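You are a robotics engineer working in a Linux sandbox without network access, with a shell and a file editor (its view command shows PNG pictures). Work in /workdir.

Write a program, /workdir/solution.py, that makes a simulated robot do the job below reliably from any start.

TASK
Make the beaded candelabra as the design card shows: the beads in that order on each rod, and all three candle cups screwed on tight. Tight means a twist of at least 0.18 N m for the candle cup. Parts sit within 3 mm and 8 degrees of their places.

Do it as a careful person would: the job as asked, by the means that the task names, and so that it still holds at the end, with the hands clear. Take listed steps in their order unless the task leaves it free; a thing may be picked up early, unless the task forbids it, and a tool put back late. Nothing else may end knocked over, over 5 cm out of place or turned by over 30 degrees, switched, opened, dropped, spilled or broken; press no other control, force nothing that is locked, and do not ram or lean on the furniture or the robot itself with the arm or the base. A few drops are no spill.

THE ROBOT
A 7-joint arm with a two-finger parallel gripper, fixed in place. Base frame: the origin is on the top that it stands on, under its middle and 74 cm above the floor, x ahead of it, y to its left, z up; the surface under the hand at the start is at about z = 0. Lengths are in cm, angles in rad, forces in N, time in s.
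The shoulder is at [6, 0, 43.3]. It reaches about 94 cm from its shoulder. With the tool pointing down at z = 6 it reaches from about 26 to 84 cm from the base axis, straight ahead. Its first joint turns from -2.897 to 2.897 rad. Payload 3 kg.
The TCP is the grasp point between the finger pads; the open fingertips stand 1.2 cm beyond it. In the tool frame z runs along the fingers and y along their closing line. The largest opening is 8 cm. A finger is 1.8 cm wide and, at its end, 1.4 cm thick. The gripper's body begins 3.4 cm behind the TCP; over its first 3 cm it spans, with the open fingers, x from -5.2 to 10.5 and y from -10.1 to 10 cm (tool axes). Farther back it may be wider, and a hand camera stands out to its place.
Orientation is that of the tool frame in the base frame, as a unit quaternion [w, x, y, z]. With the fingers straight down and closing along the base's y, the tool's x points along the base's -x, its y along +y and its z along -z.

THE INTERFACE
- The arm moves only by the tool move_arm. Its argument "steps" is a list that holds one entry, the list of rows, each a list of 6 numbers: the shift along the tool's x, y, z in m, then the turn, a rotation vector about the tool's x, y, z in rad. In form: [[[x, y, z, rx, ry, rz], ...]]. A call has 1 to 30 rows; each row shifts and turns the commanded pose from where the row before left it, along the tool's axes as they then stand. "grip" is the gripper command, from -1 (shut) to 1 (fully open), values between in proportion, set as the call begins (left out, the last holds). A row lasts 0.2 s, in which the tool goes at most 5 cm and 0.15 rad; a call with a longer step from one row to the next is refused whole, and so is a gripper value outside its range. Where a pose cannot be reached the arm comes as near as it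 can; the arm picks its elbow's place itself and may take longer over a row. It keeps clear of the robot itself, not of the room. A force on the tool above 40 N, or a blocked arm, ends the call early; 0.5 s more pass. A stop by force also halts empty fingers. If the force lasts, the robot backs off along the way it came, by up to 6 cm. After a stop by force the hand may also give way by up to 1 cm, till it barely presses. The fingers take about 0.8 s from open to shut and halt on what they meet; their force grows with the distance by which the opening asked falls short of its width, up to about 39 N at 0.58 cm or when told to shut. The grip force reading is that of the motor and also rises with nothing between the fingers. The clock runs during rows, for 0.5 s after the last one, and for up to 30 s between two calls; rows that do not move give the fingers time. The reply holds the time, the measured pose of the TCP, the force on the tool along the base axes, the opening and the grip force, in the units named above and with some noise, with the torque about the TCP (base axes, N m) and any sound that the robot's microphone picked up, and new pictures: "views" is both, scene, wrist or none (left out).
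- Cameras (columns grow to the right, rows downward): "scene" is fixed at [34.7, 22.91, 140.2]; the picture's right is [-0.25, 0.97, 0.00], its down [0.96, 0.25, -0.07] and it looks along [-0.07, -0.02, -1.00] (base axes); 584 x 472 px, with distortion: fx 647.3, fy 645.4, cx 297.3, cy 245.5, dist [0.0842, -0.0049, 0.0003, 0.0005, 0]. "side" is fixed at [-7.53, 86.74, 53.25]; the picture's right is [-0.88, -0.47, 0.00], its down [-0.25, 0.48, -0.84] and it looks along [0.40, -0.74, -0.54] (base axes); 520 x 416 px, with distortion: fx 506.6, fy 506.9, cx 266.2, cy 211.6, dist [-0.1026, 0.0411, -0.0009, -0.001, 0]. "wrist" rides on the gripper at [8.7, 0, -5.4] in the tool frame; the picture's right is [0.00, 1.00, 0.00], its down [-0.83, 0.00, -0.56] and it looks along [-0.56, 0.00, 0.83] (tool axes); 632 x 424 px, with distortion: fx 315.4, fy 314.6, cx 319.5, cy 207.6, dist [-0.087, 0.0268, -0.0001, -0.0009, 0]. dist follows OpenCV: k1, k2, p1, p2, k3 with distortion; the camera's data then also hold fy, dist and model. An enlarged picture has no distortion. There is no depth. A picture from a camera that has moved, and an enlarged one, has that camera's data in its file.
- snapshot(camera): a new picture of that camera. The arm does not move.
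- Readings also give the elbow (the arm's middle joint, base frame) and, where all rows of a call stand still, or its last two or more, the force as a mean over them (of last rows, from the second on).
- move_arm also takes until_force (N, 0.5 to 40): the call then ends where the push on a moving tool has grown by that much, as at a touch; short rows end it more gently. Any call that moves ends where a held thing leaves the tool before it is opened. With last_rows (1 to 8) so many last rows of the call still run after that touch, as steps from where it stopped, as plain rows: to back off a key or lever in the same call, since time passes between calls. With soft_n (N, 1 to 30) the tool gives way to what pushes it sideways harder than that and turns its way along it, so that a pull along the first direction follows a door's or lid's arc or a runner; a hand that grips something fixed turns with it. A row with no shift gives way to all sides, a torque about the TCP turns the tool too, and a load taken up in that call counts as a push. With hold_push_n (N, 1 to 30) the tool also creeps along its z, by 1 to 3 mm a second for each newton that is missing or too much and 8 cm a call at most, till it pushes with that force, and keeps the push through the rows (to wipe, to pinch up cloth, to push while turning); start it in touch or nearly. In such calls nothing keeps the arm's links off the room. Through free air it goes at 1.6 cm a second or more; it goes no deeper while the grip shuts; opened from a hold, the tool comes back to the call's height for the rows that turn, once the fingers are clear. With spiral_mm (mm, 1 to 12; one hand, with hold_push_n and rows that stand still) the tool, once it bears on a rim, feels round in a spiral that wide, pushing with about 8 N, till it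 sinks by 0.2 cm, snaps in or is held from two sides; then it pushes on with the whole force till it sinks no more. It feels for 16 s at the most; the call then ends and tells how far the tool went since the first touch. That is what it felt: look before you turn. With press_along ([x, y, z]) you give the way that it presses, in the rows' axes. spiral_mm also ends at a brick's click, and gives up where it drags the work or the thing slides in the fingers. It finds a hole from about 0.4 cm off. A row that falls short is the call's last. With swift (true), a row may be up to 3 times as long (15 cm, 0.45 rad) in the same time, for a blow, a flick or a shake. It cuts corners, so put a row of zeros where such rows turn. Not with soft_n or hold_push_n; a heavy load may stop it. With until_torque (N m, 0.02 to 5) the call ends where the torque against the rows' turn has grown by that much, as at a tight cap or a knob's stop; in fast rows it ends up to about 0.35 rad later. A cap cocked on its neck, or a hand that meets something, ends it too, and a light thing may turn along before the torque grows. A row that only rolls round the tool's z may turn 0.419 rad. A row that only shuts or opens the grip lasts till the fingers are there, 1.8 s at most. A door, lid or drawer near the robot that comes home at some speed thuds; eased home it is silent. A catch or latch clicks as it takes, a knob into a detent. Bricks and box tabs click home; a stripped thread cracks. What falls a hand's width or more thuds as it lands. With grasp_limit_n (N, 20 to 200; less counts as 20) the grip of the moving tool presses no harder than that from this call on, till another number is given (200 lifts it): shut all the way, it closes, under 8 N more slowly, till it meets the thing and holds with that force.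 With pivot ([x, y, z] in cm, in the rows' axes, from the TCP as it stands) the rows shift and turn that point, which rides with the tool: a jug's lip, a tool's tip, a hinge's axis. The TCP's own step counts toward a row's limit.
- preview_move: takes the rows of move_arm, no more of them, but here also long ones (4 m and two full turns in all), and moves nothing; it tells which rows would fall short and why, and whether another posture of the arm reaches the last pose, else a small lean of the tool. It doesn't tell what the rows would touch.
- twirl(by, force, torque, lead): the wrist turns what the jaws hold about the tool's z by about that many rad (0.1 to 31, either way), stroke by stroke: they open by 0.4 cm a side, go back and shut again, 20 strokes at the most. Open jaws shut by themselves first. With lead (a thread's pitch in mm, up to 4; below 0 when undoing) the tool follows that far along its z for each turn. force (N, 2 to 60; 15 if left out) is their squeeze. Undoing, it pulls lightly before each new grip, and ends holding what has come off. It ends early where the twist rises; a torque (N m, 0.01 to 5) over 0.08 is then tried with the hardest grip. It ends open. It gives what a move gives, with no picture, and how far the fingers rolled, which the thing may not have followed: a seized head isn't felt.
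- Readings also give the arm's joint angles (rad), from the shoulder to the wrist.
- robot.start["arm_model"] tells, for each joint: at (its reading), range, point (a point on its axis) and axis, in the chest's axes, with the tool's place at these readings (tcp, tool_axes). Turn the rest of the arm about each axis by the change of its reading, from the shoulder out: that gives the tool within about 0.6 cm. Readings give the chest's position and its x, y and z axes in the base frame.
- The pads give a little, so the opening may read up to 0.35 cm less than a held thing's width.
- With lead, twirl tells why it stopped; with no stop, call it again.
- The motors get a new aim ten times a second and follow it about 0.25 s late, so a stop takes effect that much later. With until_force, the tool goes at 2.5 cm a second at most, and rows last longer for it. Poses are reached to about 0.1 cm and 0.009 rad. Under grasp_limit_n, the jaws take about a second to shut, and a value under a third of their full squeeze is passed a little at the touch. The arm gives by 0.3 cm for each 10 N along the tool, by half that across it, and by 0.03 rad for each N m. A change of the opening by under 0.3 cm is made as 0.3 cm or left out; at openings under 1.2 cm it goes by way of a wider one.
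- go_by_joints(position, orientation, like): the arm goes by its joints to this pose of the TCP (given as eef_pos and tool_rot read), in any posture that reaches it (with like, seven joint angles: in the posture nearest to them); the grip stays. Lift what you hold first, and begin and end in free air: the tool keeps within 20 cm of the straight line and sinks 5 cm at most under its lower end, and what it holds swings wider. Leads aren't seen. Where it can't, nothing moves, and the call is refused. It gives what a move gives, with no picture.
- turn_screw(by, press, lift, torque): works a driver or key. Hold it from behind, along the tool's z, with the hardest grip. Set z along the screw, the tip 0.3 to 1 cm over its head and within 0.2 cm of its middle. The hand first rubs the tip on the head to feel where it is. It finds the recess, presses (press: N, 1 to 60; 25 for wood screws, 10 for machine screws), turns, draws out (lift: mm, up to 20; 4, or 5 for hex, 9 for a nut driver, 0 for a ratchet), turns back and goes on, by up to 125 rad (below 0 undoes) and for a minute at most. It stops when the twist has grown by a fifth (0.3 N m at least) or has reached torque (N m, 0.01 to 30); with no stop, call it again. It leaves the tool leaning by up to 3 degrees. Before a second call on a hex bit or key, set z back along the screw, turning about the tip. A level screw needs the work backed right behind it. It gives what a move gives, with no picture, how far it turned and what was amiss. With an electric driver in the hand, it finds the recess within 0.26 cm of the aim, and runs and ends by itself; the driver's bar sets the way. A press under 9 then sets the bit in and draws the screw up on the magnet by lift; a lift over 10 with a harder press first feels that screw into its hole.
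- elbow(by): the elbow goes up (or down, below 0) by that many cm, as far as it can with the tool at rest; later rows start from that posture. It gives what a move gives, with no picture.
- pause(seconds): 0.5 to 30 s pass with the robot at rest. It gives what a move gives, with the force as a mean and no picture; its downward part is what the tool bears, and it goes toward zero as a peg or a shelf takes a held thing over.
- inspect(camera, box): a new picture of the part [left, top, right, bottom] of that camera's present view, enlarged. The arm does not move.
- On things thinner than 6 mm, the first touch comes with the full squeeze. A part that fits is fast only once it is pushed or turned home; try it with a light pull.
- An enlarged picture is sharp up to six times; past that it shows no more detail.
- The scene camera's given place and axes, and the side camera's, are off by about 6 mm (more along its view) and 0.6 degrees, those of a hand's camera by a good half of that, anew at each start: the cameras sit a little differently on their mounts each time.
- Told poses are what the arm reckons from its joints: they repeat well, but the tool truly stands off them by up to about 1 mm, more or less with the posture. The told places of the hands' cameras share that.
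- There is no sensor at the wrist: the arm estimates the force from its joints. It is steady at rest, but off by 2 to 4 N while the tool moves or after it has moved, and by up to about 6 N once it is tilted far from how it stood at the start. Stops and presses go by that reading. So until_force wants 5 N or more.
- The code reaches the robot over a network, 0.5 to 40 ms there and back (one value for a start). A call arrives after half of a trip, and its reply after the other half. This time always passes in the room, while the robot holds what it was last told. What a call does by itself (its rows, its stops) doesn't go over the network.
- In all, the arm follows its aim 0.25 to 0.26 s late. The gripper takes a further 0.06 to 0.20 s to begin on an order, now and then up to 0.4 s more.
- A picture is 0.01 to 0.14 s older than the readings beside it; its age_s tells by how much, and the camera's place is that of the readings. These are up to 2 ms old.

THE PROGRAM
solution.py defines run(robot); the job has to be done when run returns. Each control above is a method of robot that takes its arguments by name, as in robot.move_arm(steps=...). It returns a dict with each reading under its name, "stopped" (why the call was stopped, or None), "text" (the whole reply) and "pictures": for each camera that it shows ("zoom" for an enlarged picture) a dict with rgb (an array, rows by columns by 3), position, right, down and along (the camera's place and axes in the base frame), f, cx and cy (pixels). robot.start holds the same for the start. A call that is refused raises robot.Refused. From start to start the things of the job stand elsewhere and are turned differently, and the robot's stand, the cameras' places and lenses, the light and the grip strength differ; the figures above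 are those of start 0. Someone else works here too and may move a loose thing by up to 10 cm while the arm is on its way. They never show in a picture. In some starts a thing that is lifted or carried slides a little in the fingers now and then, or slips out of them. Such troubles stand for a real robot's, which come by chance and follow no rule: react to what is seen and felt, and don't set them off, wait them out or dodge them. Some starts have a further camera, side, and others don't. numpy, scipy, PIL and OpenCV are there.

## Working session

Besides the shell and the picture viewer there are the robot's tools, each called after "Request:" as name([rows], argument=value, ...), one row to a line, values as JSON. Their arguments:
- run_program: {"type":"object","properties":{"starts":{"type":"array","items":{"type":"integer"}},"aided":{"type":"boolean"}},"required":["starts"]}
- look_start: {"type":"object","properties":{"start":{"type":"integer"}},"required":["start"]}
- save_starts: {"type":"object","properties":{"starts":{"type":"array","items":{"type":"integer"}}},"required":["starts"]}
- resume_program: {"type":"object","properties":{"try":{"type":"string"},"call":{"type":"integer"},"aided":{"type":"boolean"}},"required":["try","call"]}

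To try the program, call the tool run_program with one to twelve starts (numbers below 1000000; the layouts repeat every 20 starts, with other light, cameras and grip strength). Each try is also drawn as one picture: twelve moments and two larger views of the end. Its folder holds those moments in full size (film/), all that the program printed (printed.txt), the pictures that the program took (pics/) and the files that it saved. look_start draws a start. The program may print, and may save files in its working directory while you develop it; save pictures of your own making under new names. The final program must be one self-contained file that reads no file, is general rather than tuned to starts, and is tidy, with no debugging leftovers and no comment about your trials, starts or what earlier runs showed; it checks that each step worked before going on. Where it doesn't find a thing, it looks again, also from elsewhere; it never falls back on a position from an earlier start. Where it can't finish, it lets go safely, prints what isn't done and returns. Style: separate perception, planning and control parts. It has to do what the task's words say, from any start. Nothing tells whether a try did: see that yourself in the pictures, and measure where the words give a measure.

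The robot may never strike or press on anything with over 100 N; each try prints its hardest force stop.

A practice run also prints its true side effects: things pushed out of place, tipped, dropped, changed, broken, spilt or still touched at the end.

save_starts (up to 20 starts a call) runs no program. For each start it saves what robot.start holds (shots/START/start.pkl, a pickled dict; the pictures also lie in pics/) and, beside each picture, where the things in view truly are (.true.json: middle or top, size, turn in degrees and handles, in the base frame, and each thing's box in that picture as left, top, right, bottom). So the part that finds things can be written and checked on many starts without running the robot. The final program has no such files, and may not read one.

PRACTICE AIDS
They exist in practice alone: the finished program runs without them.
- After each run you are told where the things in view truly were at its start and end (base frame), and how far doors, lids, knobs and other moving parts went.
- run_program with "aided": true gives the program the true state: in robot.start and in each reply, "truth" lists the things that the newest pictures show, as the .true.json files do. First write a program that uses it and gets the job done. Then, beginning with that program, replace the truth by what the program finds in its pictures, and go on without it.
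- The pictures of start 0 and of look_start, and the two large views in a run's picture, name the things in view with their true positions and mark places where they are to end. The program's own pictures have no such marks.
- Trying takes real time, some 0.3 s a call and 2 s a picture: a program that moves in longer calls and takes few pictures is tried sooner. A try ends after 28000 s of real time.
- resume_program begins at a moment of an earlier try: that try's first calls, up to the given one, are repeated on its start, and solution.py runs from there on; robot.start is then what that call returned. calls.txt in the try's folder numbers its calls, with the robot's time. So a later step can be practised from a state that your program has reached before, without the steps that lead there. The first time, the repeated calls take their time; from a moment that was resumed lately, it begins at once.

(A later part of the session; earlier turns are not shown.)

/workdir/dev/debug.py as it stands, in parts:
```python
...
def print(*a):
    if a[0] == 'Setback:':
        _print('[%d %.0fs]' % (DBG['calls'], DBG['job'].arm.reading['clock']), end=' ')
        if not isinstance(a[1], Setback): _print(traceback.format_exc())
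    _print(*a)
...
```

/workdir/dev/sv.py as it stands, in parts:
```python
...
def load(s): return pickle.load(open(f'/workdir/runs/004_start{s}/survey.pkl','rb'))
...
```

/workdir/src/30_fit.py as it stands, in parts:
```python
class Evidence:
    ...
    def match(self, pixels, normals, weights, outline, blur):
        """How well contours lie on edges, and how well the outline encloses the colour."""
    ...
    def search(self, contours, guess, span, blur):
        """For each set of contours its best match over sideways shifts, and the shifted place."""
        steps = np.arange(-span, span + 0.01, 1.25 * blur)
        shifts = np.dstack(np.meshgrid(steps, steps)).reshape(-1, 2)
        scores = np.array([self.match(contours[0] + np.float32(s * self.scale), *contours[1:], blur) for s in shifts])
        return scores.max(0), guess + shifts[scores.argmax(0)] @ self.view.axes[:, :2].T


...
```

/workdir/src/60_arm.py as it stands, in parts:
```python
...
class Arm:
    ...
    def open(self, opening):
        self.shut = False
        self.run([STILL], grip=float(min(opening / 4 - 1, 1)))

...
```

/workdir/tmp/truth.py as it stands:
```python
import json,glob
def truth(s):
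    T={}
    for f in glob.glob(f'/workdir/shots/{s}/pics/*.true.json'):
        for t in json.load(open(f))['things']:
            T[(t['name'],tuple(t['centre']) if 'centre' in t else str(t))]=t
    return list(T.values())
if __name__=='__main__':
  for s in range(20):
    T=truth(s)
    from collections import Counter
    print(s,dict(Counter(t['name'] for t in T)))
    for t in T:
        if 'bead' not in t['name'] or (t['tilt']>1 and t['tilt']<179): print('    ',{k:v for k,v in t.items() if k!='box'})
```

Request:
run_program(starts=[20,21,22,24,26,28,29,35])

```text
start 20: the program ran to its end; ended at 2423 s after 2086 calls; force stops 1, the hardest at 40 N; side effects: none; picture: runs/023_start20/film.png
truly, at the start (base frame, cm): candelabra base middle [29.0, 13.2, 7.5], turned -110.0 degrees; spacer bead middle [35.9, 37.7, 1.3], turned -59.0 degrees; round bead middle [32.6, 42.7, 2.1], turned -85.0 degrees; barrel bead middle [19.7, 49.1, 1.3], turned -81.0 degrees; spacer bead middle [27.7, 47.2, 1.3], turned 99.0 degrees; spacer bead middle [27.6, -12.7, 1.3], turned -62.0 degrees; round bead middle [21.8, -10.7, 1.4], turned -78.0 degrees; barrel bead middle [32.1, -0.7, 1.2], turned -177.0 degrees; spacer bead middle [41.8, -10.4, 1.3], turned -56.0 degrees; spacer bead middle [22.2, -21.9, 0.8], turned -139.0 degrees; round bead middle [41.9, 48.8, 2.1], turned -179.0 degrees; disc bead middle [35.9, -6.0, 1.4], turned 71.0 degrees; barrel bead middle [32.5, 26.9, 1.3], turned -172.0 degrees; disc bead middle [32.3, -13.6, 1.4], turned 5.0 degrees; round bead middle [26.0, 39.2, 2.1], turned -76.0 degrees; spacer bead middle [30.4, -18.0, 1.3], turned 86.0 degrees
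truly, at the end (base frame, cm): candelabra base middle [28.3, 13.3, 7.5], turned -114.0 degrees; spacer bead middle [24.9, 5.5, 9.0], turned -106.0 degrees; round bead middle [31.8, 21.1, 4.7], turned 110.0 degrees; barrel bead middle [28.3, 13.3, 8.4], turned -4.0 degrees; spacer bead middle [28.3, 13.3, 3.0], turned -162.0 degrees; spacer bead middle [24.9, 5.5, 3.0], turned 35.0 degrees; round bead middle [24.9, 5.6, 4.7], turned 143.0 degrees; barrel bead middle [31.7, 21.1, 7.3], turned -116.0 degrees; spacer bead middle [31.7, 21.1, 3.0], turned -80.0 degrees; spacer bead middle [28.3, 13.3, 13.7], turned -156.0 degrees; round bead middle [28.3, 13.3, 12.0], turned -22.0 degrees; disc bead middle [28.3, 13.4, 6.5], turned 178.0 degrees; barrel bead middle [24.9, 5.6, 7.3], turned 62.0 degrees; disc bead middle [28.3, 13.3, 10.2], turned 98.0 degrees; round bead middle [28.3, 13.3, 4.7], turned 39.0 degrees; spacer bead middle [31.8, 21.1, 9.0], turned 145.0 degrees
0.33 idle -0.13 [ 0.01 -0.08  0.03  0.02  0.    0.15 -0.06  0.14  0.06  0.27 -0.1   0.09  0.23  0.35  0.02  0.32  0.59  0.39]
[2083 2420s] stroke 26.6 True True [28.21 13.33 17.24] [ 1.4  0.4 -1.1  2.7 -2.2 -0.4 -1.6] F ([-3.4, -0.2, 1.1], 0.26, 37.5, '')
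[2086 2422s] !! move_arm [28.32, 13.27, 26.15] [-1.0, -0.6, -0.7] 3.53 ['out of reach, approached as far as the arm can: row 2 (row 2: joint 5, 6 at its end (1 is at the shoulder); short by 0.9 cm and 0.0 rad)']
The candelabra is complete.
                                                                                                                                                                                                                                                                                                                                                                                                                                                                                                                                                                                                                                                                                                                                                                                                                                                                                                                                                                                                                                                                                                                                                                                                                                                                                                                                                                                                                                                                                                                                                                                                                                                                                                                                                                                                                                                                                                                                                                                                                                                                                END

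start 21: the program ran to its end; ended at 2189 s after 2007 calls; force stops 0; side effects: none; picture: runs/023_start21/film.png
truly, at the start (base frame, cm): candelabra base middle [36.7, 14.6, 7.5], turned -89.0 degrees; spacer bead middle [31.7, 45.9, 1.3], turned 75.0 degrees; round bead middle [25.8, 44.6, 2.1], turned -59.0 degrees; barrel bead middle [32.8, 50.2, 2.1], turned 168.0 degrees; spacer bead middle [27.6, 32.8, 1.3], turned -153.0 degrees; spacer bead middle [27.4, -7.5, 1.3], turned 139.0 degrees; round bead middle [27.5, -25.2, 2.1], turned -166.0 degrees; barrel bead middle [33.8, -3.2, 1.2], turned 159.0 degrees; spacer bead middle [37.5, -10.8, 1.3], turned 92.0 degrees; spacer bead middle [22.9, -9.1, 0.9], turned 0.0 degrees; round bead middle [26.3, 50.4, 2.1], turned 128.0 degrees; disc bead middle [42.3, -10.5, 1.4], turned -123.0 degrees; barrel bead middle [25.9, 39.1, 2.1], turned 119.0 degrees; disc bead middle [33.2, -18.4, 1.4], turned -110.0 degrees; round bead middle [32.5, 41.2, 2.1], turned -38.0 degrees; spacer bead middle [40.0, -16.7, 1.3], turned -104.0 degrees
truly, at the end (base frame, cm): candelabra base middle [36.6, 14.6, 7.5], turned -89.0 degrees; spacer bead middle [36.6, 14.6, 13.7], turned 44.0 degrees; round bead middle [36.7, 6.0, 4.7], turned -118.0 degrees; barrel bead middle [36.6, 14.6, 8.4], turned 69.0 degrees; spacer bead middle [36.7, 6.0, 3.0], turned -111.0 degrees; spacer bead middle [36.7, 6.1, 9.0], turned 41.0 degrees; round bead middle [36.5, 23.1, 4.7], turned 160.0 degrees; barrel bead middle [36.7, 6.0, 7.3], turned -164.0 degrees; spacer bead middle [36.5, 23.1, 9.0], turned 132.0 degrees; round bead middle [36.6, 14.5, 12.0], turned 38.0 degrees; disc bead middle [36.6, 14.5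, 6.5], turned -46.0 degrees; barrel bead middle [36.5, 23.0, 7.3], turned 150.0 degrees; disc bead middle [36.6, 14.6, 10.2], turned 26.0 degrees; round bead middle [36.6, 14.5, 4.7], turned -23.0 degrees; spacer bead middle [36.7, 14.6, 3.0], turned 53.0 degrees; candle cup middle [36.5, 23.1, 11.2], turned 127.0 degrees
  0.    0.02  0.11  0.15  0.03  0.19  0.17  0.18  0.04  0.22  0.21  0.24  0.27  0.36  0.29]
[1987 2173s] stroke 27.1 True False [36.66 14.58 17.3 ] [ 0.3  0.1  0.1  2.9 -0.   0.2  1. ] F ([0.1, -0.2, -0.8], 0.25, 24.8, '')
[2003 2185s] WRING 0.38 idle -0.09 [-0.04 -0.02 -0.02  0.02  0.04  0.22  0.2   0.15  0.14  0.17  0.46  0.41  0.48]
[2004 2186s] stroke 27.7 True True [36.65 14.6  17.3 ] [ 0.3  0.1  0.1  2.9 -0.1  0.2  0.6] F ([-0.9, 0.3, -1.6], 0.39, 25.3, '')
The candelabra is complete.
                                                                                                                                                                                                                                                                                                                                                                                                                                                                                                                                                                                                                                                                                                                                                                                                                                                                                                                                                                                                                                                                                                                                                                                                                                                                                                                                                                                                                                                                                                                                                                                                                                           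                                                                                                                                                                                                                                                                                                                                                                                                                                     END

start 22: the program ran to its end; ended at 4290 s after 3790 calls; force stops 0; side effects: none; picture: runs/023_start22/film.png
truly, at the start (base frame, cm): candelabra base middle [30.8, -3.6, 7.5], turned -14.0 degrees; spacer bead middle [53.2, 13.4, 1.3], turned -72.0 degrees; round bead middle [49.2, 19.5, 2.1], turned 82.0 degrees; barrel bead middle [57.4, 18.1, 2.1], turned 122.0 degrees; spacer bead middle [41.4, 12.6, 1.3], turned 162.0 degrees; spacer bead middle [6.3, -21.7, 1.3], turned -39.0 degrees; round bead middle [1.0, -41.9, 1.3], turned 46.0 degrees; barrel bead middle [11.6, -17.3, 2.1], turned -68.0 degrees; spacer bead middle [22.1, -31.1, 1.3], turned -75.0 degrees; spacer bead middle [-0.1, -24.5, 0.5], turned 25.0 degrees; round bead middle [53.1, 23.0, 2.1], turned 82.0 degrees; disc bead middle [24.5, -26.0, 1.4], turned -107.0 degrees; barrel bead middle [45.7, 7.7, 2.1], turned 162.0 degrees; disc bead middle [16.6, -28.9, 1.4], turned -117.0 degrees; round bead middle [45.3, 16.1, 2.1], turned -118.0 degrees; spacer bead middle [14.2, -24.0, 1.3], turned 171.0 degrees
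truly, at the end (base frame, cm): candelabra base middle [30.8, -3.6, 7.5], turned -14.0 degrees; spacer bead middle [39.0, -5.5, 9.1], turned 176.0 degrees; round bead middle [39.0, -5.6, 4.8], turned 60.0 degrees; barrel bead middle [57.8, 18.4, 2.1], turned 121.0 degrees; spacer bead middle [39.1, -5.6, 3.1], turned -160.0 degrees; spacer bead middle [6.3, -21.7, 1.3], turned -39.0 degrees; round bead middle [22.5, -1.5, 4.8], turned 96.0 degrees; barrel bead middle [48.0, 9.0, 2.1], turned 30.0 degrees; spacer bead middle [22.1, -31.1, 1.3], turned -75.0 degrees; spacer bead middle [-0.1, -24.5, 0.5], turned 25.0 degrees; round bead middle [53.5, 23.3, 2.1], turned 81.0 degrees; disc bead middle [24.5, -26.0, 1.4], turned -107.0 degrees; barrel bead middle [39.1, -5.6, 7.3], turned 78.0 degrees; disc bead middle [16.6, -28.9, 1.4], turned -117.0 degrees; round bead middle [45.7, 16.4, 2.1], turned -119.0 degrees; spacer bead middle [22.5, -1.6, 3.1], turned 76.0 degrees
o reach the second outer rod
[3778 4270s] plan_set_down [48.04  8.72  2.71] yaw -75 pitch 0 roll -1 cost 1.0 q [ 0.2  0.2 -0.   2.6  0.   0.4  1.5] 0.1s
[3786 4284s] creep True left [0.08 0.02 0.02] of 0.00 F [0.4, 1.5, -0.1] tilt 0.005
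Not done: the cup of the first outer rod is not on; the middle rod lacks the beads gold, green, purple, blue, purple, green, gold; the cup of the middle rod is not on; the second outer rod lacks the beads blue, gold; the cup of the second outer rod is not on
                                                                                                                                                                                                                                                                                                                                                                                                                                                                                                                                                                                                                                                                                                                                                                                                                                                                                                                                                                                                                                                                                                                                                                                                                                                                                                                                                                                                                                                                                                                                                                                                                                                                                                                                                                                                                                                                                                                                                                                                                                                                                END

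start 24: the program ran to its end; ended at 2022 s after 2068 calls; force stops 0; side effects: none; picture: runs/023_start24/film.png
truly, at the start (base frame, cm): candelabra base middle [35.6, 13.0, 7.5], turned -93.0 degrees; spacer bead middle [27.0, 46.1, 1.3], turned -8.0 degrees; round bead middle [40.8, 33.3, 2.1], turned -40.0 degrees; barrel bead middle [33.0, 48.8, 2.1], turned 170.0 degrees; spacer bead middle [35.7, 29.3, 0.5], turned 109.0 degrees; spacer bead middle [28.0, -20.7, 1.3], turned 155.0 degrees; round bead middle [22.3, -25.5, 1.4], turned -75.0 degrees; barrel bead middle [27.1, -13.7, 2.1], turned -126.0 degrees; spacer bead middle [37.2, -11.1, 1.3], turned 98.0 degrees; spacer bead middle [22.0, -12.0, 0.7], turned 171.0 degrees; round bead middle [21.4, 55.4, 1.5], turned -64.0 degrees; disc bead middle [34.2, -3.2, 1.1], turned 15.0 degrees; barrel bead middle [30.8, 33.5, 2.1], turned 161.0 degrees; disc bead middle [33.0, -16.6, 1.4], turned -110.0 degrees; round bead middle [32.4, 43.5, 2.1], turned -144.0 degrees; spacer bead middle [42.5, -4.8, 1.3], turned 33.0 degrees
truly, at the end (base frame, cm): candelabra base middle [35.6, 13.0, 7.5], turned -93.0 degrees; spacer bead middle [27.0, 46.1, 1.3], turned -8.0 degrees; round bead middle [35.2, 4.5, 4.8], turned -69.0 degrees; barrel bead middle [33.0, 48.8, 2.1], turned 170.0 degrees; spacer bead middle [35.7, 29.3, 0.5], turned 109.0 degrees; spacer bead middle [28.0, -21.0, 1.3], turned 155.0 degrees; round bead middle [22.2, -25.9, 1.3], turned -88.0 degrees; barrel bead middle [27.1, -14.1, 2.1], turned -125.0 degrees; spacer bead middle [35.2, 4.5, 9.1], turned 37.0 degrees; spacer bead middle [36.0, 21.5, 3.1], turned -112.0 degrees; round bead middle [21.4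, 55.4, 1.5], turned -64.0 degrees; disc bead middle [34.2, -3.3, 1.0], turned 14.0 degrees; barrel bead middle [35.2, 4.5, 7.3], turned 39.0 degrees; disc bead middle [33.0, -16.9, 1.4], turned -109.0 degrees; round bead middle [32.4, 43.5, 2.1], turned -144.0 degrees; spacer bead middle [35.2, 4.5, 3.1], turned -21.0 degrees
d(36,29)0.81 11.9s
[2058 1999s] ==== fetch teal
[2059 2011s] plan_grasp [ 22.28 -25.39   2.02] yaw -95 pitch -25 roll 0 cost 6.4 q [ 0.5  0.3 -1.5  2.7 -2.6 -0.  -2.9] 0.8s
[2067 2020s] Setback: the place to look at is out of view
Not done: the cup of the first outer rod is not on; the middle rod lacks the beads gold, green, purple, blue, purple, green, gold; the cup of the middle rod is not on; the second outer rod lacks the beads teal, blue, gold; the cup of the second outer rod is not on
                                                                                                                                                                                                                                                                                                                                                                                                                                                                                                                                                                                                                                                                                                                                                                                                                                                                                                                                                                                                                                                                                                                                                                                                                                                                                                                                                                                                                                                                                                                                                                                                                                       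                                                                                                                                                                                                                                                                                                                                                                                                                                         END

start 26: the program ran to its end; ended at 3457 s after 3306 calls; force stops 0; side effects: none; picture: runs/023_start26/film.png
truly, at the start (base frame, cm): candelabra base middle [37.5, 11.5, 7.5], turned -89.0 degrees; spacer bead middle [31.0, 42.2, 1.3], turned 0.0 degrees; round bead middle [26.5, 43.6, 2.1], turned 130.0 degrees; barrel bead middle [33.0, 48.8, 2.1], turned 170.0 degrees; spacer bead middle [26.5, 33.2, 1.3], turned -150.0 degrees; spacer bead middle [26.5, -16.6, 1.3], turned 90.0 degrees; round bead middle [30.5, -27.3, 1.5], turned -7.0 degrees; barrel bead middle [27.3, 0.2, 1.3], turned -16.0 degrees; spacer bead middle [40.9, -10.2, 1.3], turned -69.0 degrees; spacer bead middle [38.3, -25.1, 0.8], turned 133.0 degrees; round bead middle [39.7, 49.9, 2.1], turned 122.0 degrees; disc bead middle [34.9, -10.6, 1.4], turned -139.0 degrees; barrel bead middle [33.0, 33.2, 2.1], turned -150.0 degrees; disc bead middle [34.8, -19.6, 1.4], turned 96.0 degrees; round bead middle [26.5, 38.4, 2.1], turned -70.0 degrees; spacer bead middle [26.6, -7.9, 1.3], turned 160.0 degrees
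truly, at the end (base frame, cm): candelabra base middle [37.6, 11.4, 7.5], turned -88.0 degrees; spacer bead middle [37.9, 2.9, 9.0], turned 41.0 degrees; round bead middle [37.9, 2.9, 4.7], turned -127.0 degrees; barrel bead middle [37.6, 11.4, 8.4], turned 64.0 degrees; spacer bead middle [37.7, 11.4, 3.0], turned 39.0 degrees; spacer bead middle [37.6, 11.4, 13.7], turned -46.0 degrees; round bead middle [37.3, 20.0, 4.7], turned -107.0 degrees; barrel bead middle [37.9, 3.0, 7.3], turned 3.0 degrees; spacer bead middle [37.9, 2.9, 3.0], turned 79.0 degrees; spacer bead middle [37.4, 20.0, 3.0], turned 87.0 degrees; round bead middle [37.6, 11.4, 12.0], turned 14.0 degrees; disc bead middle [37.6, 11.4, 6.5], turned -18.0 degrees; barrel bead middle [37.4, 19.9, 7.3], turned 72.0 degrees; disc bead middle [37.6, 11.4, 10.2], turned 4.0 degrees; round bead middle [37.6, 11.4, 4.7], turned -49.0 degrees; spacer bead middle [37.4, 19.9, 9.0], turned 66.0 degrees
 -0.07 -0.02  0.24  0.11  0.03  0.25  0.21  0.32  0.08  0.16  0.16  0.11  0.13  0.1   0.22]
[3286 3440s] stroke 26.8 True False [37.53 11.39 17.28] [ 0.3  0.1  0.1  2.9 -0.   0.2  0.9] F ([-1.1, 0.3, -0.7], 0.24, 36.9, '')
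[3302 3452s] WRING 0.38 idle 0.00 [-0.08 -0.04  0.02  0.01  0.11  0.33  0.24  0.19  0.08  0.13  0.52  0.36  0.51]
[3303 3453s] stroke 27.4 True True [37.53 11.4  17.28] [ 0.2  0.1  0.1  2.9 -0.   0.2  0.5] F ([-0.1, -0.4, -0.4], 0.51, 36.8, '')
The candelabra is complete.
                                                                                                                                                                                                                                                                                                                                                                                                                                                                                                                                                                                                                                                                                                                                                                                                                                                                                                                                                                                                                                                                                                                                                                                                                                                                                                                                                                                                                                                                                                                                                                                                                                                                                                                                                                                                                                                                                                                                                                                                                                                                                END

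start 28: the program ran to its end; ended at 3167 s after 3244 calls; force stops 0; side effects: none; picture: runs/023_start28/film.png
truly, at the start (base frame, cm): candelabra base middle [40.8, 1.8, 7.5], turned -142.0 degrees; spacer bead middle [44.1, 18.5, 0.5], turned 47.0 degrees; round bead middle [21.5, 23.1, 2.1], turned -40.0 degrees; barrel bead middle [35.9, 28.6, 1.2], turned 135.0 degrees; spacer bead middle [25.6, 11.5, 0.9], turned -5.0 degrees; spacer bead middle [54.1, -18.8, 1.3], turned 48.0 degrees; round bead middle [80.6, -13.5, 1.3], turned 18.0 degrees; barrel bead middle [59.5, -20.8, 2.1], turned -27.0 degrees; spacer bead middle [66.7, -9.1, 1.3], turned 15.0 degrees; spacer bead middle [62.0, -24.5, 1.3], turned 136.0 degrees; round bead middle [17.2, 28.4, 2.1], turned -71.0 degrees; disc bead middle [55.4, -8.9, 1.4], turned -144.0 degrees; barrel bead middle [26.7, 19.0, 2.1], turned 91.0 degrees; disc bead middle [62.8, -16.2, 1.4], turned -64.0 degrees; round bead middle [19.9, 17.6, 2.1], turned -25.0 degrees; spacer bead middle [58.8, -13.1, 1.3], turned -178.0 degrees
truly, at the end (base frame, cm): candelabra base middle [40.6, 2.0, 7.5], turned -144.0 degrees; spacer bead middle [33.8, -3.1, 3.0], turned -180.0 degrees; round bead middle [33.7, -3.1, 4.7], turned -81.0 degrees; barrel bead middle [47.4, 7.0, 7.3], turned -46.0 degrees; spacer bead middle [40.6, 2.0, 13.7], turned 130.0 degrees; spacer bead middle [47.5, 7.0, 3.0], turned 73.0 degrees; round bead middle [47.4, 7.0, 4.7], turned -135.0 degrees; barrel bead middle [40.6, 1.9, 8.4], turned 72.0 degrees; spacer bead middle [47.5, 6.9, 9.0], turned 69.0 degrees; spacer bead middle [40.6, 1.9, 3.0], turned 179.0 degrees; round bead middle [40.6, 1.9, 12.0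], turned 87.0 degrees; disc bead middle [40.6, 2.0, 6.5], turned 105.0 degrees; barrel bead middle [33.8, -3.0, 7.3], turned 37.0 degrees; disc bead middle [40.7, 1.9, 10.2], turned 133.0 degrees; round bead middle [40.6, 2.0, 4.7], turned -143.0 degrees; spacer bead middle [33.7, -3.1, 9.0], turned 69.0 degrees
e True [40.63  1.9  17.22] [ 0.1  0.1 -0.   2.9  0.   0.2  0.3] F ([-0.8, -0.9, -0.2], 0.29, 27.8, '')
[3242 3163s] !! move_arm [40.58, 1.97, 19.68] [-1.2, 0.9, -1.4] 3.44 ['hardest press of base, trunk or arm so far: 44 N']
[3243 3165s] !! move_arm [40.49, 2.0, 22.08] [-2.2, 0.4, -0.7] 3.44 ['hardest press of base, trunk or arm so far: 44 N']
[3244 3166s] !! move_arm [40.49, 1.95, 31.97] [-1.2, 0.5, -0.4] 3.44 ['hardest press of base, trunk or arm so far: 44 N']
The candelabra is complete.
                                                                                                                                                                                                                                                                                                                                                                                                                                                                                                                                                                                                                                                                                                                                                                                                                                                                                                                                                                                                                                                                                                                                                                                                                                                                                                                                                                                                                                                                                                                                                                                                                                                     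                                                                                                                                                                                                                                                                                                                                                                                                                           END

start 29: the program ran to its end; ended at 1608 s after 1340 calls; force stops 0; side effects: none; picture: runs/023_start29/film.png
truly, at the start (base frame, cm): candelabra base middle [33.3, 14.5, 7.5], turned 165.0 degrees; spacer bead middle [35.0, 43.0, 1.3], turned 68.0 degrees; round bead middle [32.6, 31.2, 2.1], turned -91.0 degrees; barrel bead middle [38.5, 48.3, 2.1], turned 93.0 degrees; spacer bead middle [27.3, 40.7, 1.3], turned 107.0 degrees; spacer bead middle [32.7, -13.2, 1.3], turned -135.0 degrees; round bead middle [31.7, -21.2, 2.1], turned 118.0 degrees; barrel bead middle [26.5, -6.2, 2.1], turned 170.0 degrees; spacer bead middle [41.7, -9.9, 1.3], turned -15.0 degrees; spacer bead middle [26.1, -25.7, 0.5], turned 122.0 degrees; round bead middle [32.8, 56.7, 1.3], turned -86.0 degrees; disc bead middle [34.7, -5.8, 1.4], turned 170.0 degrees; barrel bead middle [38.7, 29.9, 2.1], turned 97.0 degrees; disc bead middle [40.5, -4.1, 1.4], turned 46.0 degrees; round bead middle [30.2, 45.3, 2.1], turned 147.0 degrees; spacer bead middle [27.7, -11.4, 1.3], turned 170.0 degrees
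truly, at the end (base frame, cm): candelabra base middle [33.2, 14.6, 7.5], turned 164.0 degrees; spacer bead middle [33.2, 14.6, 3.0], turned 143.0 degrees; round bead middle [41.4, 12.3, 4.7], turned -87.0 degrees; barrel bead middle [33.2, 14.6, 8.4], turned -54.0 degrees; spacer bead middle [41.4, 12.2, 9.0], turned -180.0 degrees; spacer bead middle [25.1, 17.0, 9.0], turned -39.0 degrees; round bead middle [25.1, 16.9, 4.7], turned 73.0 degrees; barrel bead middle [25.1, 17.0, 7.3], turned -51.0 degrees; spacer bead middle [41.5, 12.3, 3.0], turned 40.0 degrees; spacer bead middle [33.2, 14.6, 13.7], turned -29.0 degrees; round bead middle [33.2, 14.6, 12.0], turned 139.0 degrees; disc bead middle [33.3, 14.6, 10.2], turned 128.0 degrees; barrel bead middle [41.4, 12.2, 7.3], turned 12.0 degrees; disc bead middle [33.2, 14.6, 6.5], turned 32.0 degrees; round bead middle [33.2, 14.6, 4.7], turned 92.0 degrees; candle cup middle [33.2, 14.6, 15.9], turned -162.0 degrees
1  1.1] F ([0.6, -0.7, 0.2], 0.02, 21.2, '')
[1315 1587s] stroke 25.6 True False [33.27 14.62 17.27] [ 0.3  0.   0.2  3.  -0.   0.1  0.8] F ([1.6, 0.0, -0.6], -0.2, 19.5, ' the torque grew b')
[1336 1603s] WRING 0.35 idle -0.13 [ 0.02  0.01 -0.01 -0.03  0.02  0.3   0.33  0.07  0.17  0.02  0.17  0.36  0.3   0.41  0.27  0.3   0.42  0.34]
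[1337 1604s] stroke 26.5 True True [33.27 14.63 17.27] [ 0.3  0.   0.2  3.  -0.   0.1  1. ] F ([-0.8, -0.7, 0.8], 0.21, 42.5, '')
The candelabra is complete.
                                                                                                                                                                                                                                                                                                                                                                                                                                                                                                                                                                                                                                                                                                                                                                                                                                                                                                                                                                                                                                                                                                                                                                                                                                                                                                                                                                                                                                                                                                                                                                                                                                                                                                                                                                                                                                                                                                                                                                                                                                                                                END

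start 35: the program ran to its end; ended at 2708 s after 2554 calls; force stops 0; side effects: none; picture: runs/023_start35/film.png
truly, at the start (base frame, cm): candelabra base middle [25.2, 14.7, 7.5], turned 108.0 degrees; spacer bead middle [16.9, 38.6, 1.3], turned -31.0 degrees; round bead middle [22.7, 34.2, 1.5], turned 36.0 degrees; barrel bead middle [-1.4, 30.2, 1.2], turned -163.0 degrees; spacer bead middle [3.0, 36.6, 1.3], turned -173.0 degrees; spacer bead middle [41.6, -2.9, 1.3], turned -129.0 degrees; round bead middle [51.4, -9.5, 2.1], turned 153.0 degrees; barrel bead middle [37.3, 0.2, 2.1], turned -145.0 degrees; spacer bead middle [45.8, -6.2, 1.3], turned -66.0 degrees; spacer bead middle [47.2, -12.6, 1.3], turned -172.0 degrees; round bead middle [20.3, 47.9, 1.5], turned -60.0 degrees; disc bead middle [39.8, 5.3, 1.4], turned 97.0 degrees; barrel bead middle [7.7, 33.3, 2.1], turned -25.0 degrees; disc bead middle [49.2, -2.5, 1.4], turned -65.0 degrees; round bead middle [10.4, 36.9, 2.1], turned -128.0 degrees; spacer bead middle [45.3, 8.8, 1.3], turned -71.0 degrees
truly, at the end (base frame, cm): candelabra base middle [24.9, 14.5, 7.5], turned 105.0 degrees; spacer bead middle [25.0, 14.5, 13.7], turned -150.0 degrees; round bead middle [27.1, 6.2, 4.7], turned 156.0 degrees; barrel bead middle [24.9, 14.5, 8.4], turned -19.0 degrees; spacer bead middle [22.8, 22.6, 9.0], turned 82.0 degrees; spacer bead middle [27.1, 6.2, 3.0], turned -131.0 degrees; round bead middle [22.8, 22.7, 4.7], turned 107.0 degrees; barrel bead middle [27.1, 6.2, 7.3], turned 71.0 degrees; spacer bead middle [22.8, 22.7, 3.0], turned -177.0 degrees; spacer bead middle [24.9, 14.4, 3.0], turned 112.0 degrees; round bead middle [24.9, 14.5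, 12.0], turned -157.0 degrees; disc bead middle [24.9, 14.5, 6.5], turned 47.0 degrees; barrel bead middle [22.8, 22.6, 7.3], turned 33.0 degrees; disc bead middle [25.0, 14.4, 10.2], turned 62.0 degrees; round bead middle [24.9, 14.5, 4.7], turned -107.0 degrees; spacer bead middle [27.0, 6.3, 9.0], turned 165.0 degrees
G 0.30 idle -0.04 [ 0.03 -0.   -0.09  0.02  0.04  0.2   0.19  0.21  0.12  0.13  0.14  0.07  0.35  0.32  0.29  0.25 -0.17  0.01]
[2551 2705s] stroke 34.6 True True [24.98 14.49 17.27] [-0.   0.3  0.9  2.7  2.4 -0.3  0.2] F ([1.4, -0.9, -2.6], -0.03, 21.1, '')
[2554 2707s] !! move_arm [24.93, 14.41, 26.57] [1.6, 0.5, -1.9] 3.5 ['out of reach, approached as far as the arm can: row 2 (row 2: joint 5, 6 at its end (1 is at the shoulder); short by 0.6 cm and 0.0 rad)']
The candelabra is complete.
                                                                                                                                                                                                                                                                                                                                                                                                                                                                                                                                                                                                                                                                                                                                                                                                                                                                                                                                                                                                                                                                                                                                                                                                                                                                                                                                                                                                                                                                                                                                                                                                                                            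                                                                                                                                                                                                                                                                                                                                                                                                                                    END
```

```bash
cd /workdir && cat > dev/digest.py <<'EOF'
import sys, re, glob, collections
for d in sys.argv[1:]:
  for f in sorted(glob.glob(f'/workdir/runs/{d}*/printed.txt')):
    L = [l.rstrip() for l in open(f) if l.strip()]
    print('=====', f.split('/')[-2], len(L))
    seen = collections.OrderedDict()
    for l in L:
        m = re.match(r'\[(\d+) (\d+)s\] (.*)', l)
        if not m:
            if 'Error' in l: print(l[:200])
            continue
        c, t, s = m.groups()
        if s.startswith('Setback'): key = s[:110]
        elif s.startswith('REFUSED'): key = s[:60]
        elif s.startswith('!!'):
            key = '!! ' + re.sub(r'[\d.]+', '#', s[s.index("['") if "['" in s else s.index('["'):])[:70]
            if 'hardest press' in s: key = '!! ' + re.search(r'hardest press[^\']*', s).group(0)
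        elif 'NONE' in s: key = s.split()[0] + ' NONE'
        elif s.startswith('plan_set_down'): key = 'set_down'
        else: continue
        seen.setdefault(key, []).append(c)
    for k, v in seen.items(): print('  ', k, 'x%d' % len(v), '@', ' '.join(v[:5]))
    print('   wring', ' '.join(re.search(r'WRING (\S+)', l).group(1) for l in L if 'WRING' in l), '| tight at', ' '.join(re.search(r'stroke (\S+)', l).group(1) for l in L if re.search(r'stroke \S+ True True', l)))
EOF
python3 dev/digest.py 023
```

```text
===== 023_start20 537
   set_down x7 @ 143 428 431 471 506
   REFUSED go_by_joints it found no way there; nothing moved x8 @ 278 280 431 711 829
   !! ['would fall short: row # (row #: joint # at its end (# is at the shou x2 @ 287 827
   !! ['heard: thud'] x2 @ 657 703
   Setback: the middle rod is not where it was x1 @ 837
   !! ["would fall short: row # (row #: the arm would meet the robot's body; x5 @ 1010 1418 1426 1444 1453
   plan_grasp NONE x1 @ 1035
   !! ['stopped in row #: the force on the tool passed its limit at # N (the x1 @ 1130
   Setback: the gold part cannot be made out between the fingers x1 @ 1134
   !! ["would fall short: row #, #, #, #, #, #, #, #, #, #, # (row #: the ar x1 @ 1401
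   !! ['would fall short: row # (row #: joint #, # at its end (# is at the s x1 @ 1463
   !! ['out of reach, approached as far as the arm can: row # (row #: joint  x1 @ 2086
   wring 0.10 0.00 0.12 0.20 0.33 0.41 0.33 | tight at 27.0 26.3 26.6
===== 023_start21 566
   !! ['would fall short: row # (row #: joint # at its end (# is at the shou x10 @ 105 333 450 451 454
   REFUSED go_by_joints it found no way there; nothing moved x8 @ 170 391 396 402 408
   set_down x4 @ 193 233 550 1047
   plan_grasp NONE x6 @ 389 391 396 402 408
   !! ["stopped: the arm was blocked (arm near the robot's body); the comman x1 @ 466
   !! ["would fall short: row #, # (row #: the arm would meet the robot's bo x2 @ 475 479
   !! ["out of reach, approached as far as the arm can: row # (row #: the ar x3 @ 502 505 1777
   !! ['heard: thud'] x1 @ 744
   Setback: the gold part does not go on the middle rod x1 @ 1047
   wring 0.28 0.23 0.24 0.15 0.21 0.38 0.27 0.34 0.13 0.29 0.38 | tight at 30.1 27.2 27.7
===== 023_start22 903
   REFUSED go_by_joints it found no way there; nothing moved x247 @ 252 267 271 273 275
   !! ['would fall short: row # (row #: joint # at its end (# is at the shou x2 @ 259 260
   Setback: there is no way to grip the gold part x1 @ 283
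   !! ["stopped in row #: the arm was blocked (arm near the robot's body); t x1 @ 390
   Setback: the hand was stopped on its way: stopped in row 3: the arm was blocked (arm near the robot's body); t x1 @ 390
   set_down x29 @ 390 677 679 681 683
   !! ["out of reach, approached as far as the arm can: row # (row #: the ar x2 @ 391 2266
   !! ['heard: thud', 'stopped: the held thing left the tool; the commanded  x1 @ 526
   Setback: the gold part has left the fingers x1 @ 527
   !! ["would fall short: row #, # (row #: the arm would meet the robot's bo x2 @ 649 2233
   Setback: there is no way to reach the second outer rod x16 @ 677 849 1107 1302 1493
   !! ['out of reach, approached as far as the arm can: row # (row #: joint  x2 @ 989 993
   plan_threading NONE x1 @ 2309
   !! ['stopped in row #: the held thing left the tool; the commanded pose i x1 @ 3636
   Setback: the blue part has left the fingers x1 @ 3636
   wring  | tight at 
===== 023_start24 213
   Setback: the fingers do not get hold of the gold part x1 @ 146
   REFUSED go_by_joints it found no way there; nothing moved x3 @ 294 344 429
   !! ['would fall short: row # (row #: joint # at its end (# is at the shou x2 @ 435 436
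   !! ['out of reach, approached as far as the arm can: row # (row #: joint  x1 @ 487
   Setback: the place to look at is out of view x19 @ 519 605 691 777 863
   wring  | tight at 
===== 023_start26 535
   plan_grasp NONE x6 @ 90 90 444 444 535
   Setback: there is no way to grip the gold part x3 @ 90 444 535
   !! ['out of reach, approached as far as the arm can: row # (row #: joint  x1 @ 91
   REFUSED go_by_joints it found no way there; nothing moved x4 @ 264 539 540 541
   Setback: the first outer rod is not where it was x1 @ 295
   set_down x2 @ 295 2060
   Setback: the place to look at is out of view x15 @ 724 812 900 986 1074
   !! ['heard: thud'] x1 @ 2242
   !! ["would fall short: row # (row #: the arm would meet the robot's body; x1 @ 2544
   !! ["out of reach, approached as far as the arm can: row # (row #: the ar x1 @ 3001
   wring 0.23 0.01 0.29 0.38 0.39 0.14 0.21 0.19 0.13 0.22 0.38 | tight at 26.2 26.5 27.4
===== 023_start28 2990
   !! ['stopped in row #: the held thing left the tool; the commanded pose i x1 @ 232
   Setback: the gold part has left the fingers x1 @ 233
   !! ["out of reach, approached as far as the arm can: row # (row #: the ar x1 @ 235
   set_down x4 @ 468 499 538 712
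   !! ['the forearm leant on something, up to # N'] x1 @ 507
   !! hardest press of base, trunk or arm so far: 44 N x2394 @ 508 509 510 511 512
   Setback: the green part cannot be made out between the fingers x1 @ 712
   Setback: the first outer cup does not get tight x1 @ 1885
   wring 0.16 0.20 0.23 0.16 0.19 0.20 0.21 0.24 0.15 0.21 0.20 0.27 0.27 0.23 0.20 0.20 0.26 0.25 0.24 0.17 0.27 0.24 0.27 0.21 0.27 0.19 0.17 0.19 0.18 0.21 0.15 0.22 0.21 0.19 0.14 0.29 0.10 0.07 0.26 0.15 0.19 0.17 0.19 0.14 0.13 0.16 0.24 0.20 0.24 0.12 0.25 0.13 0.18 0.13 0.19 0.19 0.22 0.23 0.26 0.25 0.26 0.20 0.20 0.33 0.33 0.00 0.05 0.26 0.37 | tight at 83.6 26.4 26.9
===== 023_start29 395
   !! ['heard: thud'] x1 @ 478
   set_down x1 @ 672
   wring 0.38 0.36 0.35 | tight at 25.6 25.7 26.5
===== 023_start35 548
   set_down x4 @ 151 902 967 975
   !! ['stopped in row #: the held thing left the tool; the commanded pose i x2 @ 273 718
   Setback: the gold part has left the fingers x1 @ 273
   Setback: the gold part is not where it was x1 @ 429
   REFUSED go_by_joints it found no way there; nothing moved x11 @ 672 675 850 855 1060
   !! ['heard: thud'] x2 @ 757 819
   !! ["would fall short: row # (row #: the arm can't take that pose from th x1 @ 791
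   !! ['would fall short: row # (row #: joint # at its end (# is at the shou x1 @ 800
   !! ["would fall short: row #, # (row #: the arm would meet the robot's bo x3 @ 938 939 975
   !! ['out of reach, approached as far as the arm can: row # (row #: joint  x3 @ 1090 2074 2554
   wring 0.25 0.18 0.26 0.19 0.23 0.26 0.21 0.22 0.19 0.16 0.27 0.23 0.20 0.26 0.23 0.35 0.11 0.17 0.13 0.06 0.21 0.21 0.35 0.02 0.20 0.04 0.01 0.14 0.23 0.14 0.10 0.22 0.23 0.25 0.25 0.26 0.30 | tight at 39.4 30.6 34.6
```

```bash
cd /workdir && for s in 20 21 22 24 26 28 29 35; do d=runs/023_start$s; echo $s $(stat -c %y $d/solution.py | cut -c12-19) $(stat -c %y $d/film.png | cut -c12-19) $(grep -m1 'stroke .* True True' $d/printed.txt | grep -o 'F (.*'); done; ls -l --time-style=full-iso solution.py | cut -c20-; python3 - <<'EOF'
import sys; sys.path.insert(0,'tmp')
from truth import truth
for t in truth(0):
    if 'cup' in t['name']: print(t); break
EOF
grep -E '^\[(2[4-9][0-9]|3[0-9][0-9]) ' runs/023_start22/printed.txt | cut -c1-260 | grep -v ' d0' | head -40
```

```text
20 03:39:32 00:00:00 F ([-0.6, -2.2, 0.6], 0.08, 37.3, '')
21 03:39:33 00:00:00 F ([-1.3, 0.2, -0.7], 0.36, 24.9, '')
22 03:39:32 00:00:00
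24 03:39:07 00:00:00
26 03:39:06 00:00:00 F ([-0.2, -0.9, -0.2], 0.49, 37.1, '')
28 03:39:27 00:00:00 F ([-1.2, 0.2, 0.4], 0.13, 26.7, '')
29 03:39:01 00:00:00 F ([2.3, -3.1, -0.1], 0.36, 42.3, '')
35 03:39:06 00:00:00 F ([-1.5, 2.4, -4.5], 0.11, 21.3, '')
agent 89047 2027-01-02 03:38:28.720548850 +0000 solution.py
[243 259s] creep True left [-0.02  0.01 -1.63] of -1.65 F [-0.6, -0.6, 0.3] tilt 0.004
[248 264s] ==== fetch gold
[249 264s] plan_grasp [  6.25 -21.75   2.1 ] yaw 85 pitch 0 roll 0 cost 2.4 q [ 0.4 -0.3 -1.7  2.9  2.2 -0.4  1.2] 0.1s
[252 268s] REFUSED go_by_joints it found no way there; nothing moved
[252 268s] plan_grasp [  6.25 -21.75   2.1 ] yaw 105 pitch 0 roll 0 cost 3.3 q [-2.6  0.2  1.2  2.8  2.6 -0.3  0.4] 0.1s
[259 277s] !! preview_move None None None ['would fall short: row 2 (row 2: joint 3 at its end (1 is at the shoulder); short by 11.1 cm and 0.0 rad; another posture of the arm reaches the last pose)']
[259 277s] plan_grasp [  6.25 -21.75   2.1 ] yaw 85 pitch 0 roll 0 cost 4.2 q [-0.3  0.3 -1.5  2.9 -2.3 -0.4 -1. ] 0.1s
[260 277s] !! preview_move None None None ['would fall short: row 5 (row 5: joint 3 at its end (1 is at the shoulder); short by 11.1 cm and 0.0 rad; another posture of the arm reaches the last pose)']
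[267 286s] REFUSED go_by_joints it found no way there; nothing moved
[267 286s] plan_grasp [  6.25 -21.75   2.1 ] yaw 85 pitch 0 roll 0 cost 5.3 q [ 0.4 -0.3 -1.7  2.9  2.2 -0.4  1.2] 0.2s
[271 291s] REFUSED go_by_joints it found no way there; nothing moved
[271 291s] plan_grasp [  6.25 -21.75   2.1 ] yaw 105 pitch 0 roll 0 cost 5.6 q [-2.6  0.2  1.2  2.8  2.6 -0.3  0.4] 0.2s
[273 293s] REFUSED go_by_joints it found no way there; nothing moved
[273 293s] plan_grasp [  6.25 -21.75   2.1 ] yaw 105 pitch 0 roll 0 cost 7.0 q [-0.3  0.3 -1.5  2.9 -2.3 -0.4 -1.3] 0.3s
[275 294s] REFUSED go_by_joints it found no way there; nothing moved
[275 294s] plan_grasp [  6.25 -21.75   2.1 ] yaw 85 pitch 0 roll 0 cost 7.7 q [ 0.4 -0.3 -1.7  2.9  2.2 -0.4  1.2] 0.3s
[277 295s] REFUSED go_by_joints it found no way there; nothing moved
[277 295s] plan_grasp [  6.25 -21.75   2.1 ] yaw 105 pitch 0 roll 0 cost 8.5 q [-2.6  0.2  1.2  2.8  2.6 -0.3  0.4] 0.3s
[279 296s] REFUSED go_by_joints it found no way there; nothing moved
[279 296s] plan_grasp [  6.38 -21.48   2.1 ] yaw 65 pitch 0 roll 0 cost 9.1 q [-0.3  0.3 -1.5  2.9 -2.2 -0.4 -0.7] 0.3s
[281 297s] REFUSED go_by_joints it found no way there; nothing moved
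[281 297s] plan_grasp [  6.25 -21.75   2.1 ] yaw 85 pitch 0 roll 0 cost 9.9 q [ 0.4 -0.3 -1.7  2.9  2.2 -0.4  1.2] 0.3s
[283 298s] REFUSED go_by_joints it found no way there; nothing moved
[283 298s] Setback: there is no way to grip the gold part
[358 353s] base [30.72 -3.56] 166.3 sc 0.87 mount [-0.   -0.15  0.85  0.    0.   -0.  ] purple(24,-26)0.98 gold(22,-31)0.97 gold(14,-24)0.97 gold(6,-22)0.96 cup(15,-36)0.96 green(45,16)0.95 green(53,23)0.95 gold(0,-24)0.94 cup(51,1)0.94 blue(58,18)0.92 cup(62,
[358 353s] ==== fetch gold
[359 365s] plan_grasp [ 14.  -24.    2.1] yaw -120 pitch 0 roll 0 cost 2.2 q [-0.4  0.2 -1.   2.7 -2.6 -0.4 -3. ] 0.1s
[368 373s] plan_grasp [ 14.17 -24.1    2.1 ] yaw -120 pitch 0 roll 0 cost 1.9 q [-0.4  0.2 -1.   2.7 -2.6 -0.4 -3. ] 0.0s
[372 380s] plan_grasp [ 14.17 -24.11   2.12] yaw -120 pitch 0 roll 0 cost 2.0 q [-0.4  0.2 -1.   2.7 -2.6 -0.4 -3. ] 0.0s
[375 385s] creep True left [-0.02  0.06 -0.04] of 0.00 F [-0.7, -0.1, 1.3] tilt 0.005
[381 392s] hold [-0.01 -0.    0.79] [ 0.01  0.01 -1.  ] was [-0.04  0.    0.81] [ 0. -0. -1.] gap 2.16
[381 392s] plan_threading [22.46 -1.54  9.04] yaw -158 pitch 1 roll 1 cost 2.4 q [-1.5 -0.1  1.1  3.  -2.6 -0.3 -1.2] 0.0s
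[385 397s] REFUSED go_by_joints it found no way there; nothing moved
[385 397s] plan_threading [22.46 -1.54  9.04] yaw -158 pitch 1 roll 1 cost 3.3 q [ 1.3 -0.1 -1.1  3.   2.6 -0.3  0.3] 0.0s
[390 403s] !! move_arm [22.39, -1.78, 16.63] [-0.4, -0.8, -0.5] 2.16 ["stopped in row 3: the arm was blocked (arm near the robot's body); the commanded pose is now the measured one"]
[390 406s] Setback: the hand was stopped on its way: stopped in row 3: the arm was blocked (arm near the robot's body); the commanded pose is now the measured one
[390 406s] plan_set_down [48.    9.01  2.11] yaw 135 pitch 1 roll 1 cost 1.4 q [ 0.2  0.2 -0.   2.6 -0.   0.3 -2.1] 0.1s
[391 406s] !! move_arm [22.39, -1.76, 16.98] [-2.3, -0.5, 0.1] 2.16 ["out of reach, approached as far as the arm can: row 1 (row 1: the arm would meet the robot's body; short by 2.5 cm and 0.0 rad)"]
[399 425s] creep True left [0.07 0.03 0.03] of 0.00 F [-1.7, -2.3, 0.2] tilt 0.002
```

```bash
cd /workdir && ls -l --time-style=full-iso runs/023_start22 | awk '{print $7,$9}' | sort | tail -3; for s in 20 21 22 24 26 28 29 35; do ls -l --time-style=full-iso runs/023_start$s/ | awk '{print substr($7,1,8),$9}' | sort | tail -1; done; python3 - <<'EOF'
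import json,glob
for f in glob.glob('/workdir/shots/*/pics/*.true.json'):
    for t in json.load(open(f))['things']:
        if 'cup' in t['name']: print(t); raise SystemExit
EOF
python3 - <<'EOF'
import pickle
s=pickle.load(open('/workdir/shots/2/start.pkl','rb'))
print(s.keys()); print(s['arm_model']); 
EOF
```

```text
05:08:08.200305015 d143_fit.pkl
05:10:09.630820329 printed.txt
05:12:01.064785569 film
05:36:31 film
05:22:12 film
05:12:01 film
04:17:57 film
05:49:46 film
07:17:39 film
05:04:19 film
06:17:28 film
dict_keys(['stopped', 'text', 'clock', 'eef_pos', 'tool_rot', 'ft_force', 'moment', 'finger_gap', 'gripper_force', 'joint angles', 'elbow', 'chest position', 'chest axes', 'pictures', 'arm_model'])
{'at': [0.33144, 0.01484, 0.00663, 2.45795, -0.00017, 0.66864, 0.33877], 'range': [[-2.86234, 2.86234], [-1.72788, 1.72788], [-2.86234, 2.86234], [0.10472, 3.03687], [-2.86234, 2.86234], [-0.57596, 3.12414], [-3.64774, 2.07694]], 'point': [[6.0, 0.0, 0.0], [6.0, 0.0, 0.0], [6.44, 0.15, 31.6], [14.22, 2.89, 31.48], [42.79, 12.93, 6.47], [42.79, 12.93, 6.47], [51.1, 15.85, -4.23]], 'axis': [[0.0, 0.0, 1.0], [-0.3253, 0.9456, 0.0], [0.014, 0.0048, 0.9999], [-0.3316, 0.9434, 0.0001], [0.585, 0.2057, -0.7845], [-0.3317, 0.9434, 0.0], [0.0002, 0.0001, -1.0]], 'slides': [False, False, False, False, False, False, False], 'tcp': [51.1, 15.85, -14.23], 'tool_axes': [[-1.0, 0.0006, -0.0002], [0.0006, 1.0, 0.0001], [0.0002, 0.0001, -1.0]]}
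```

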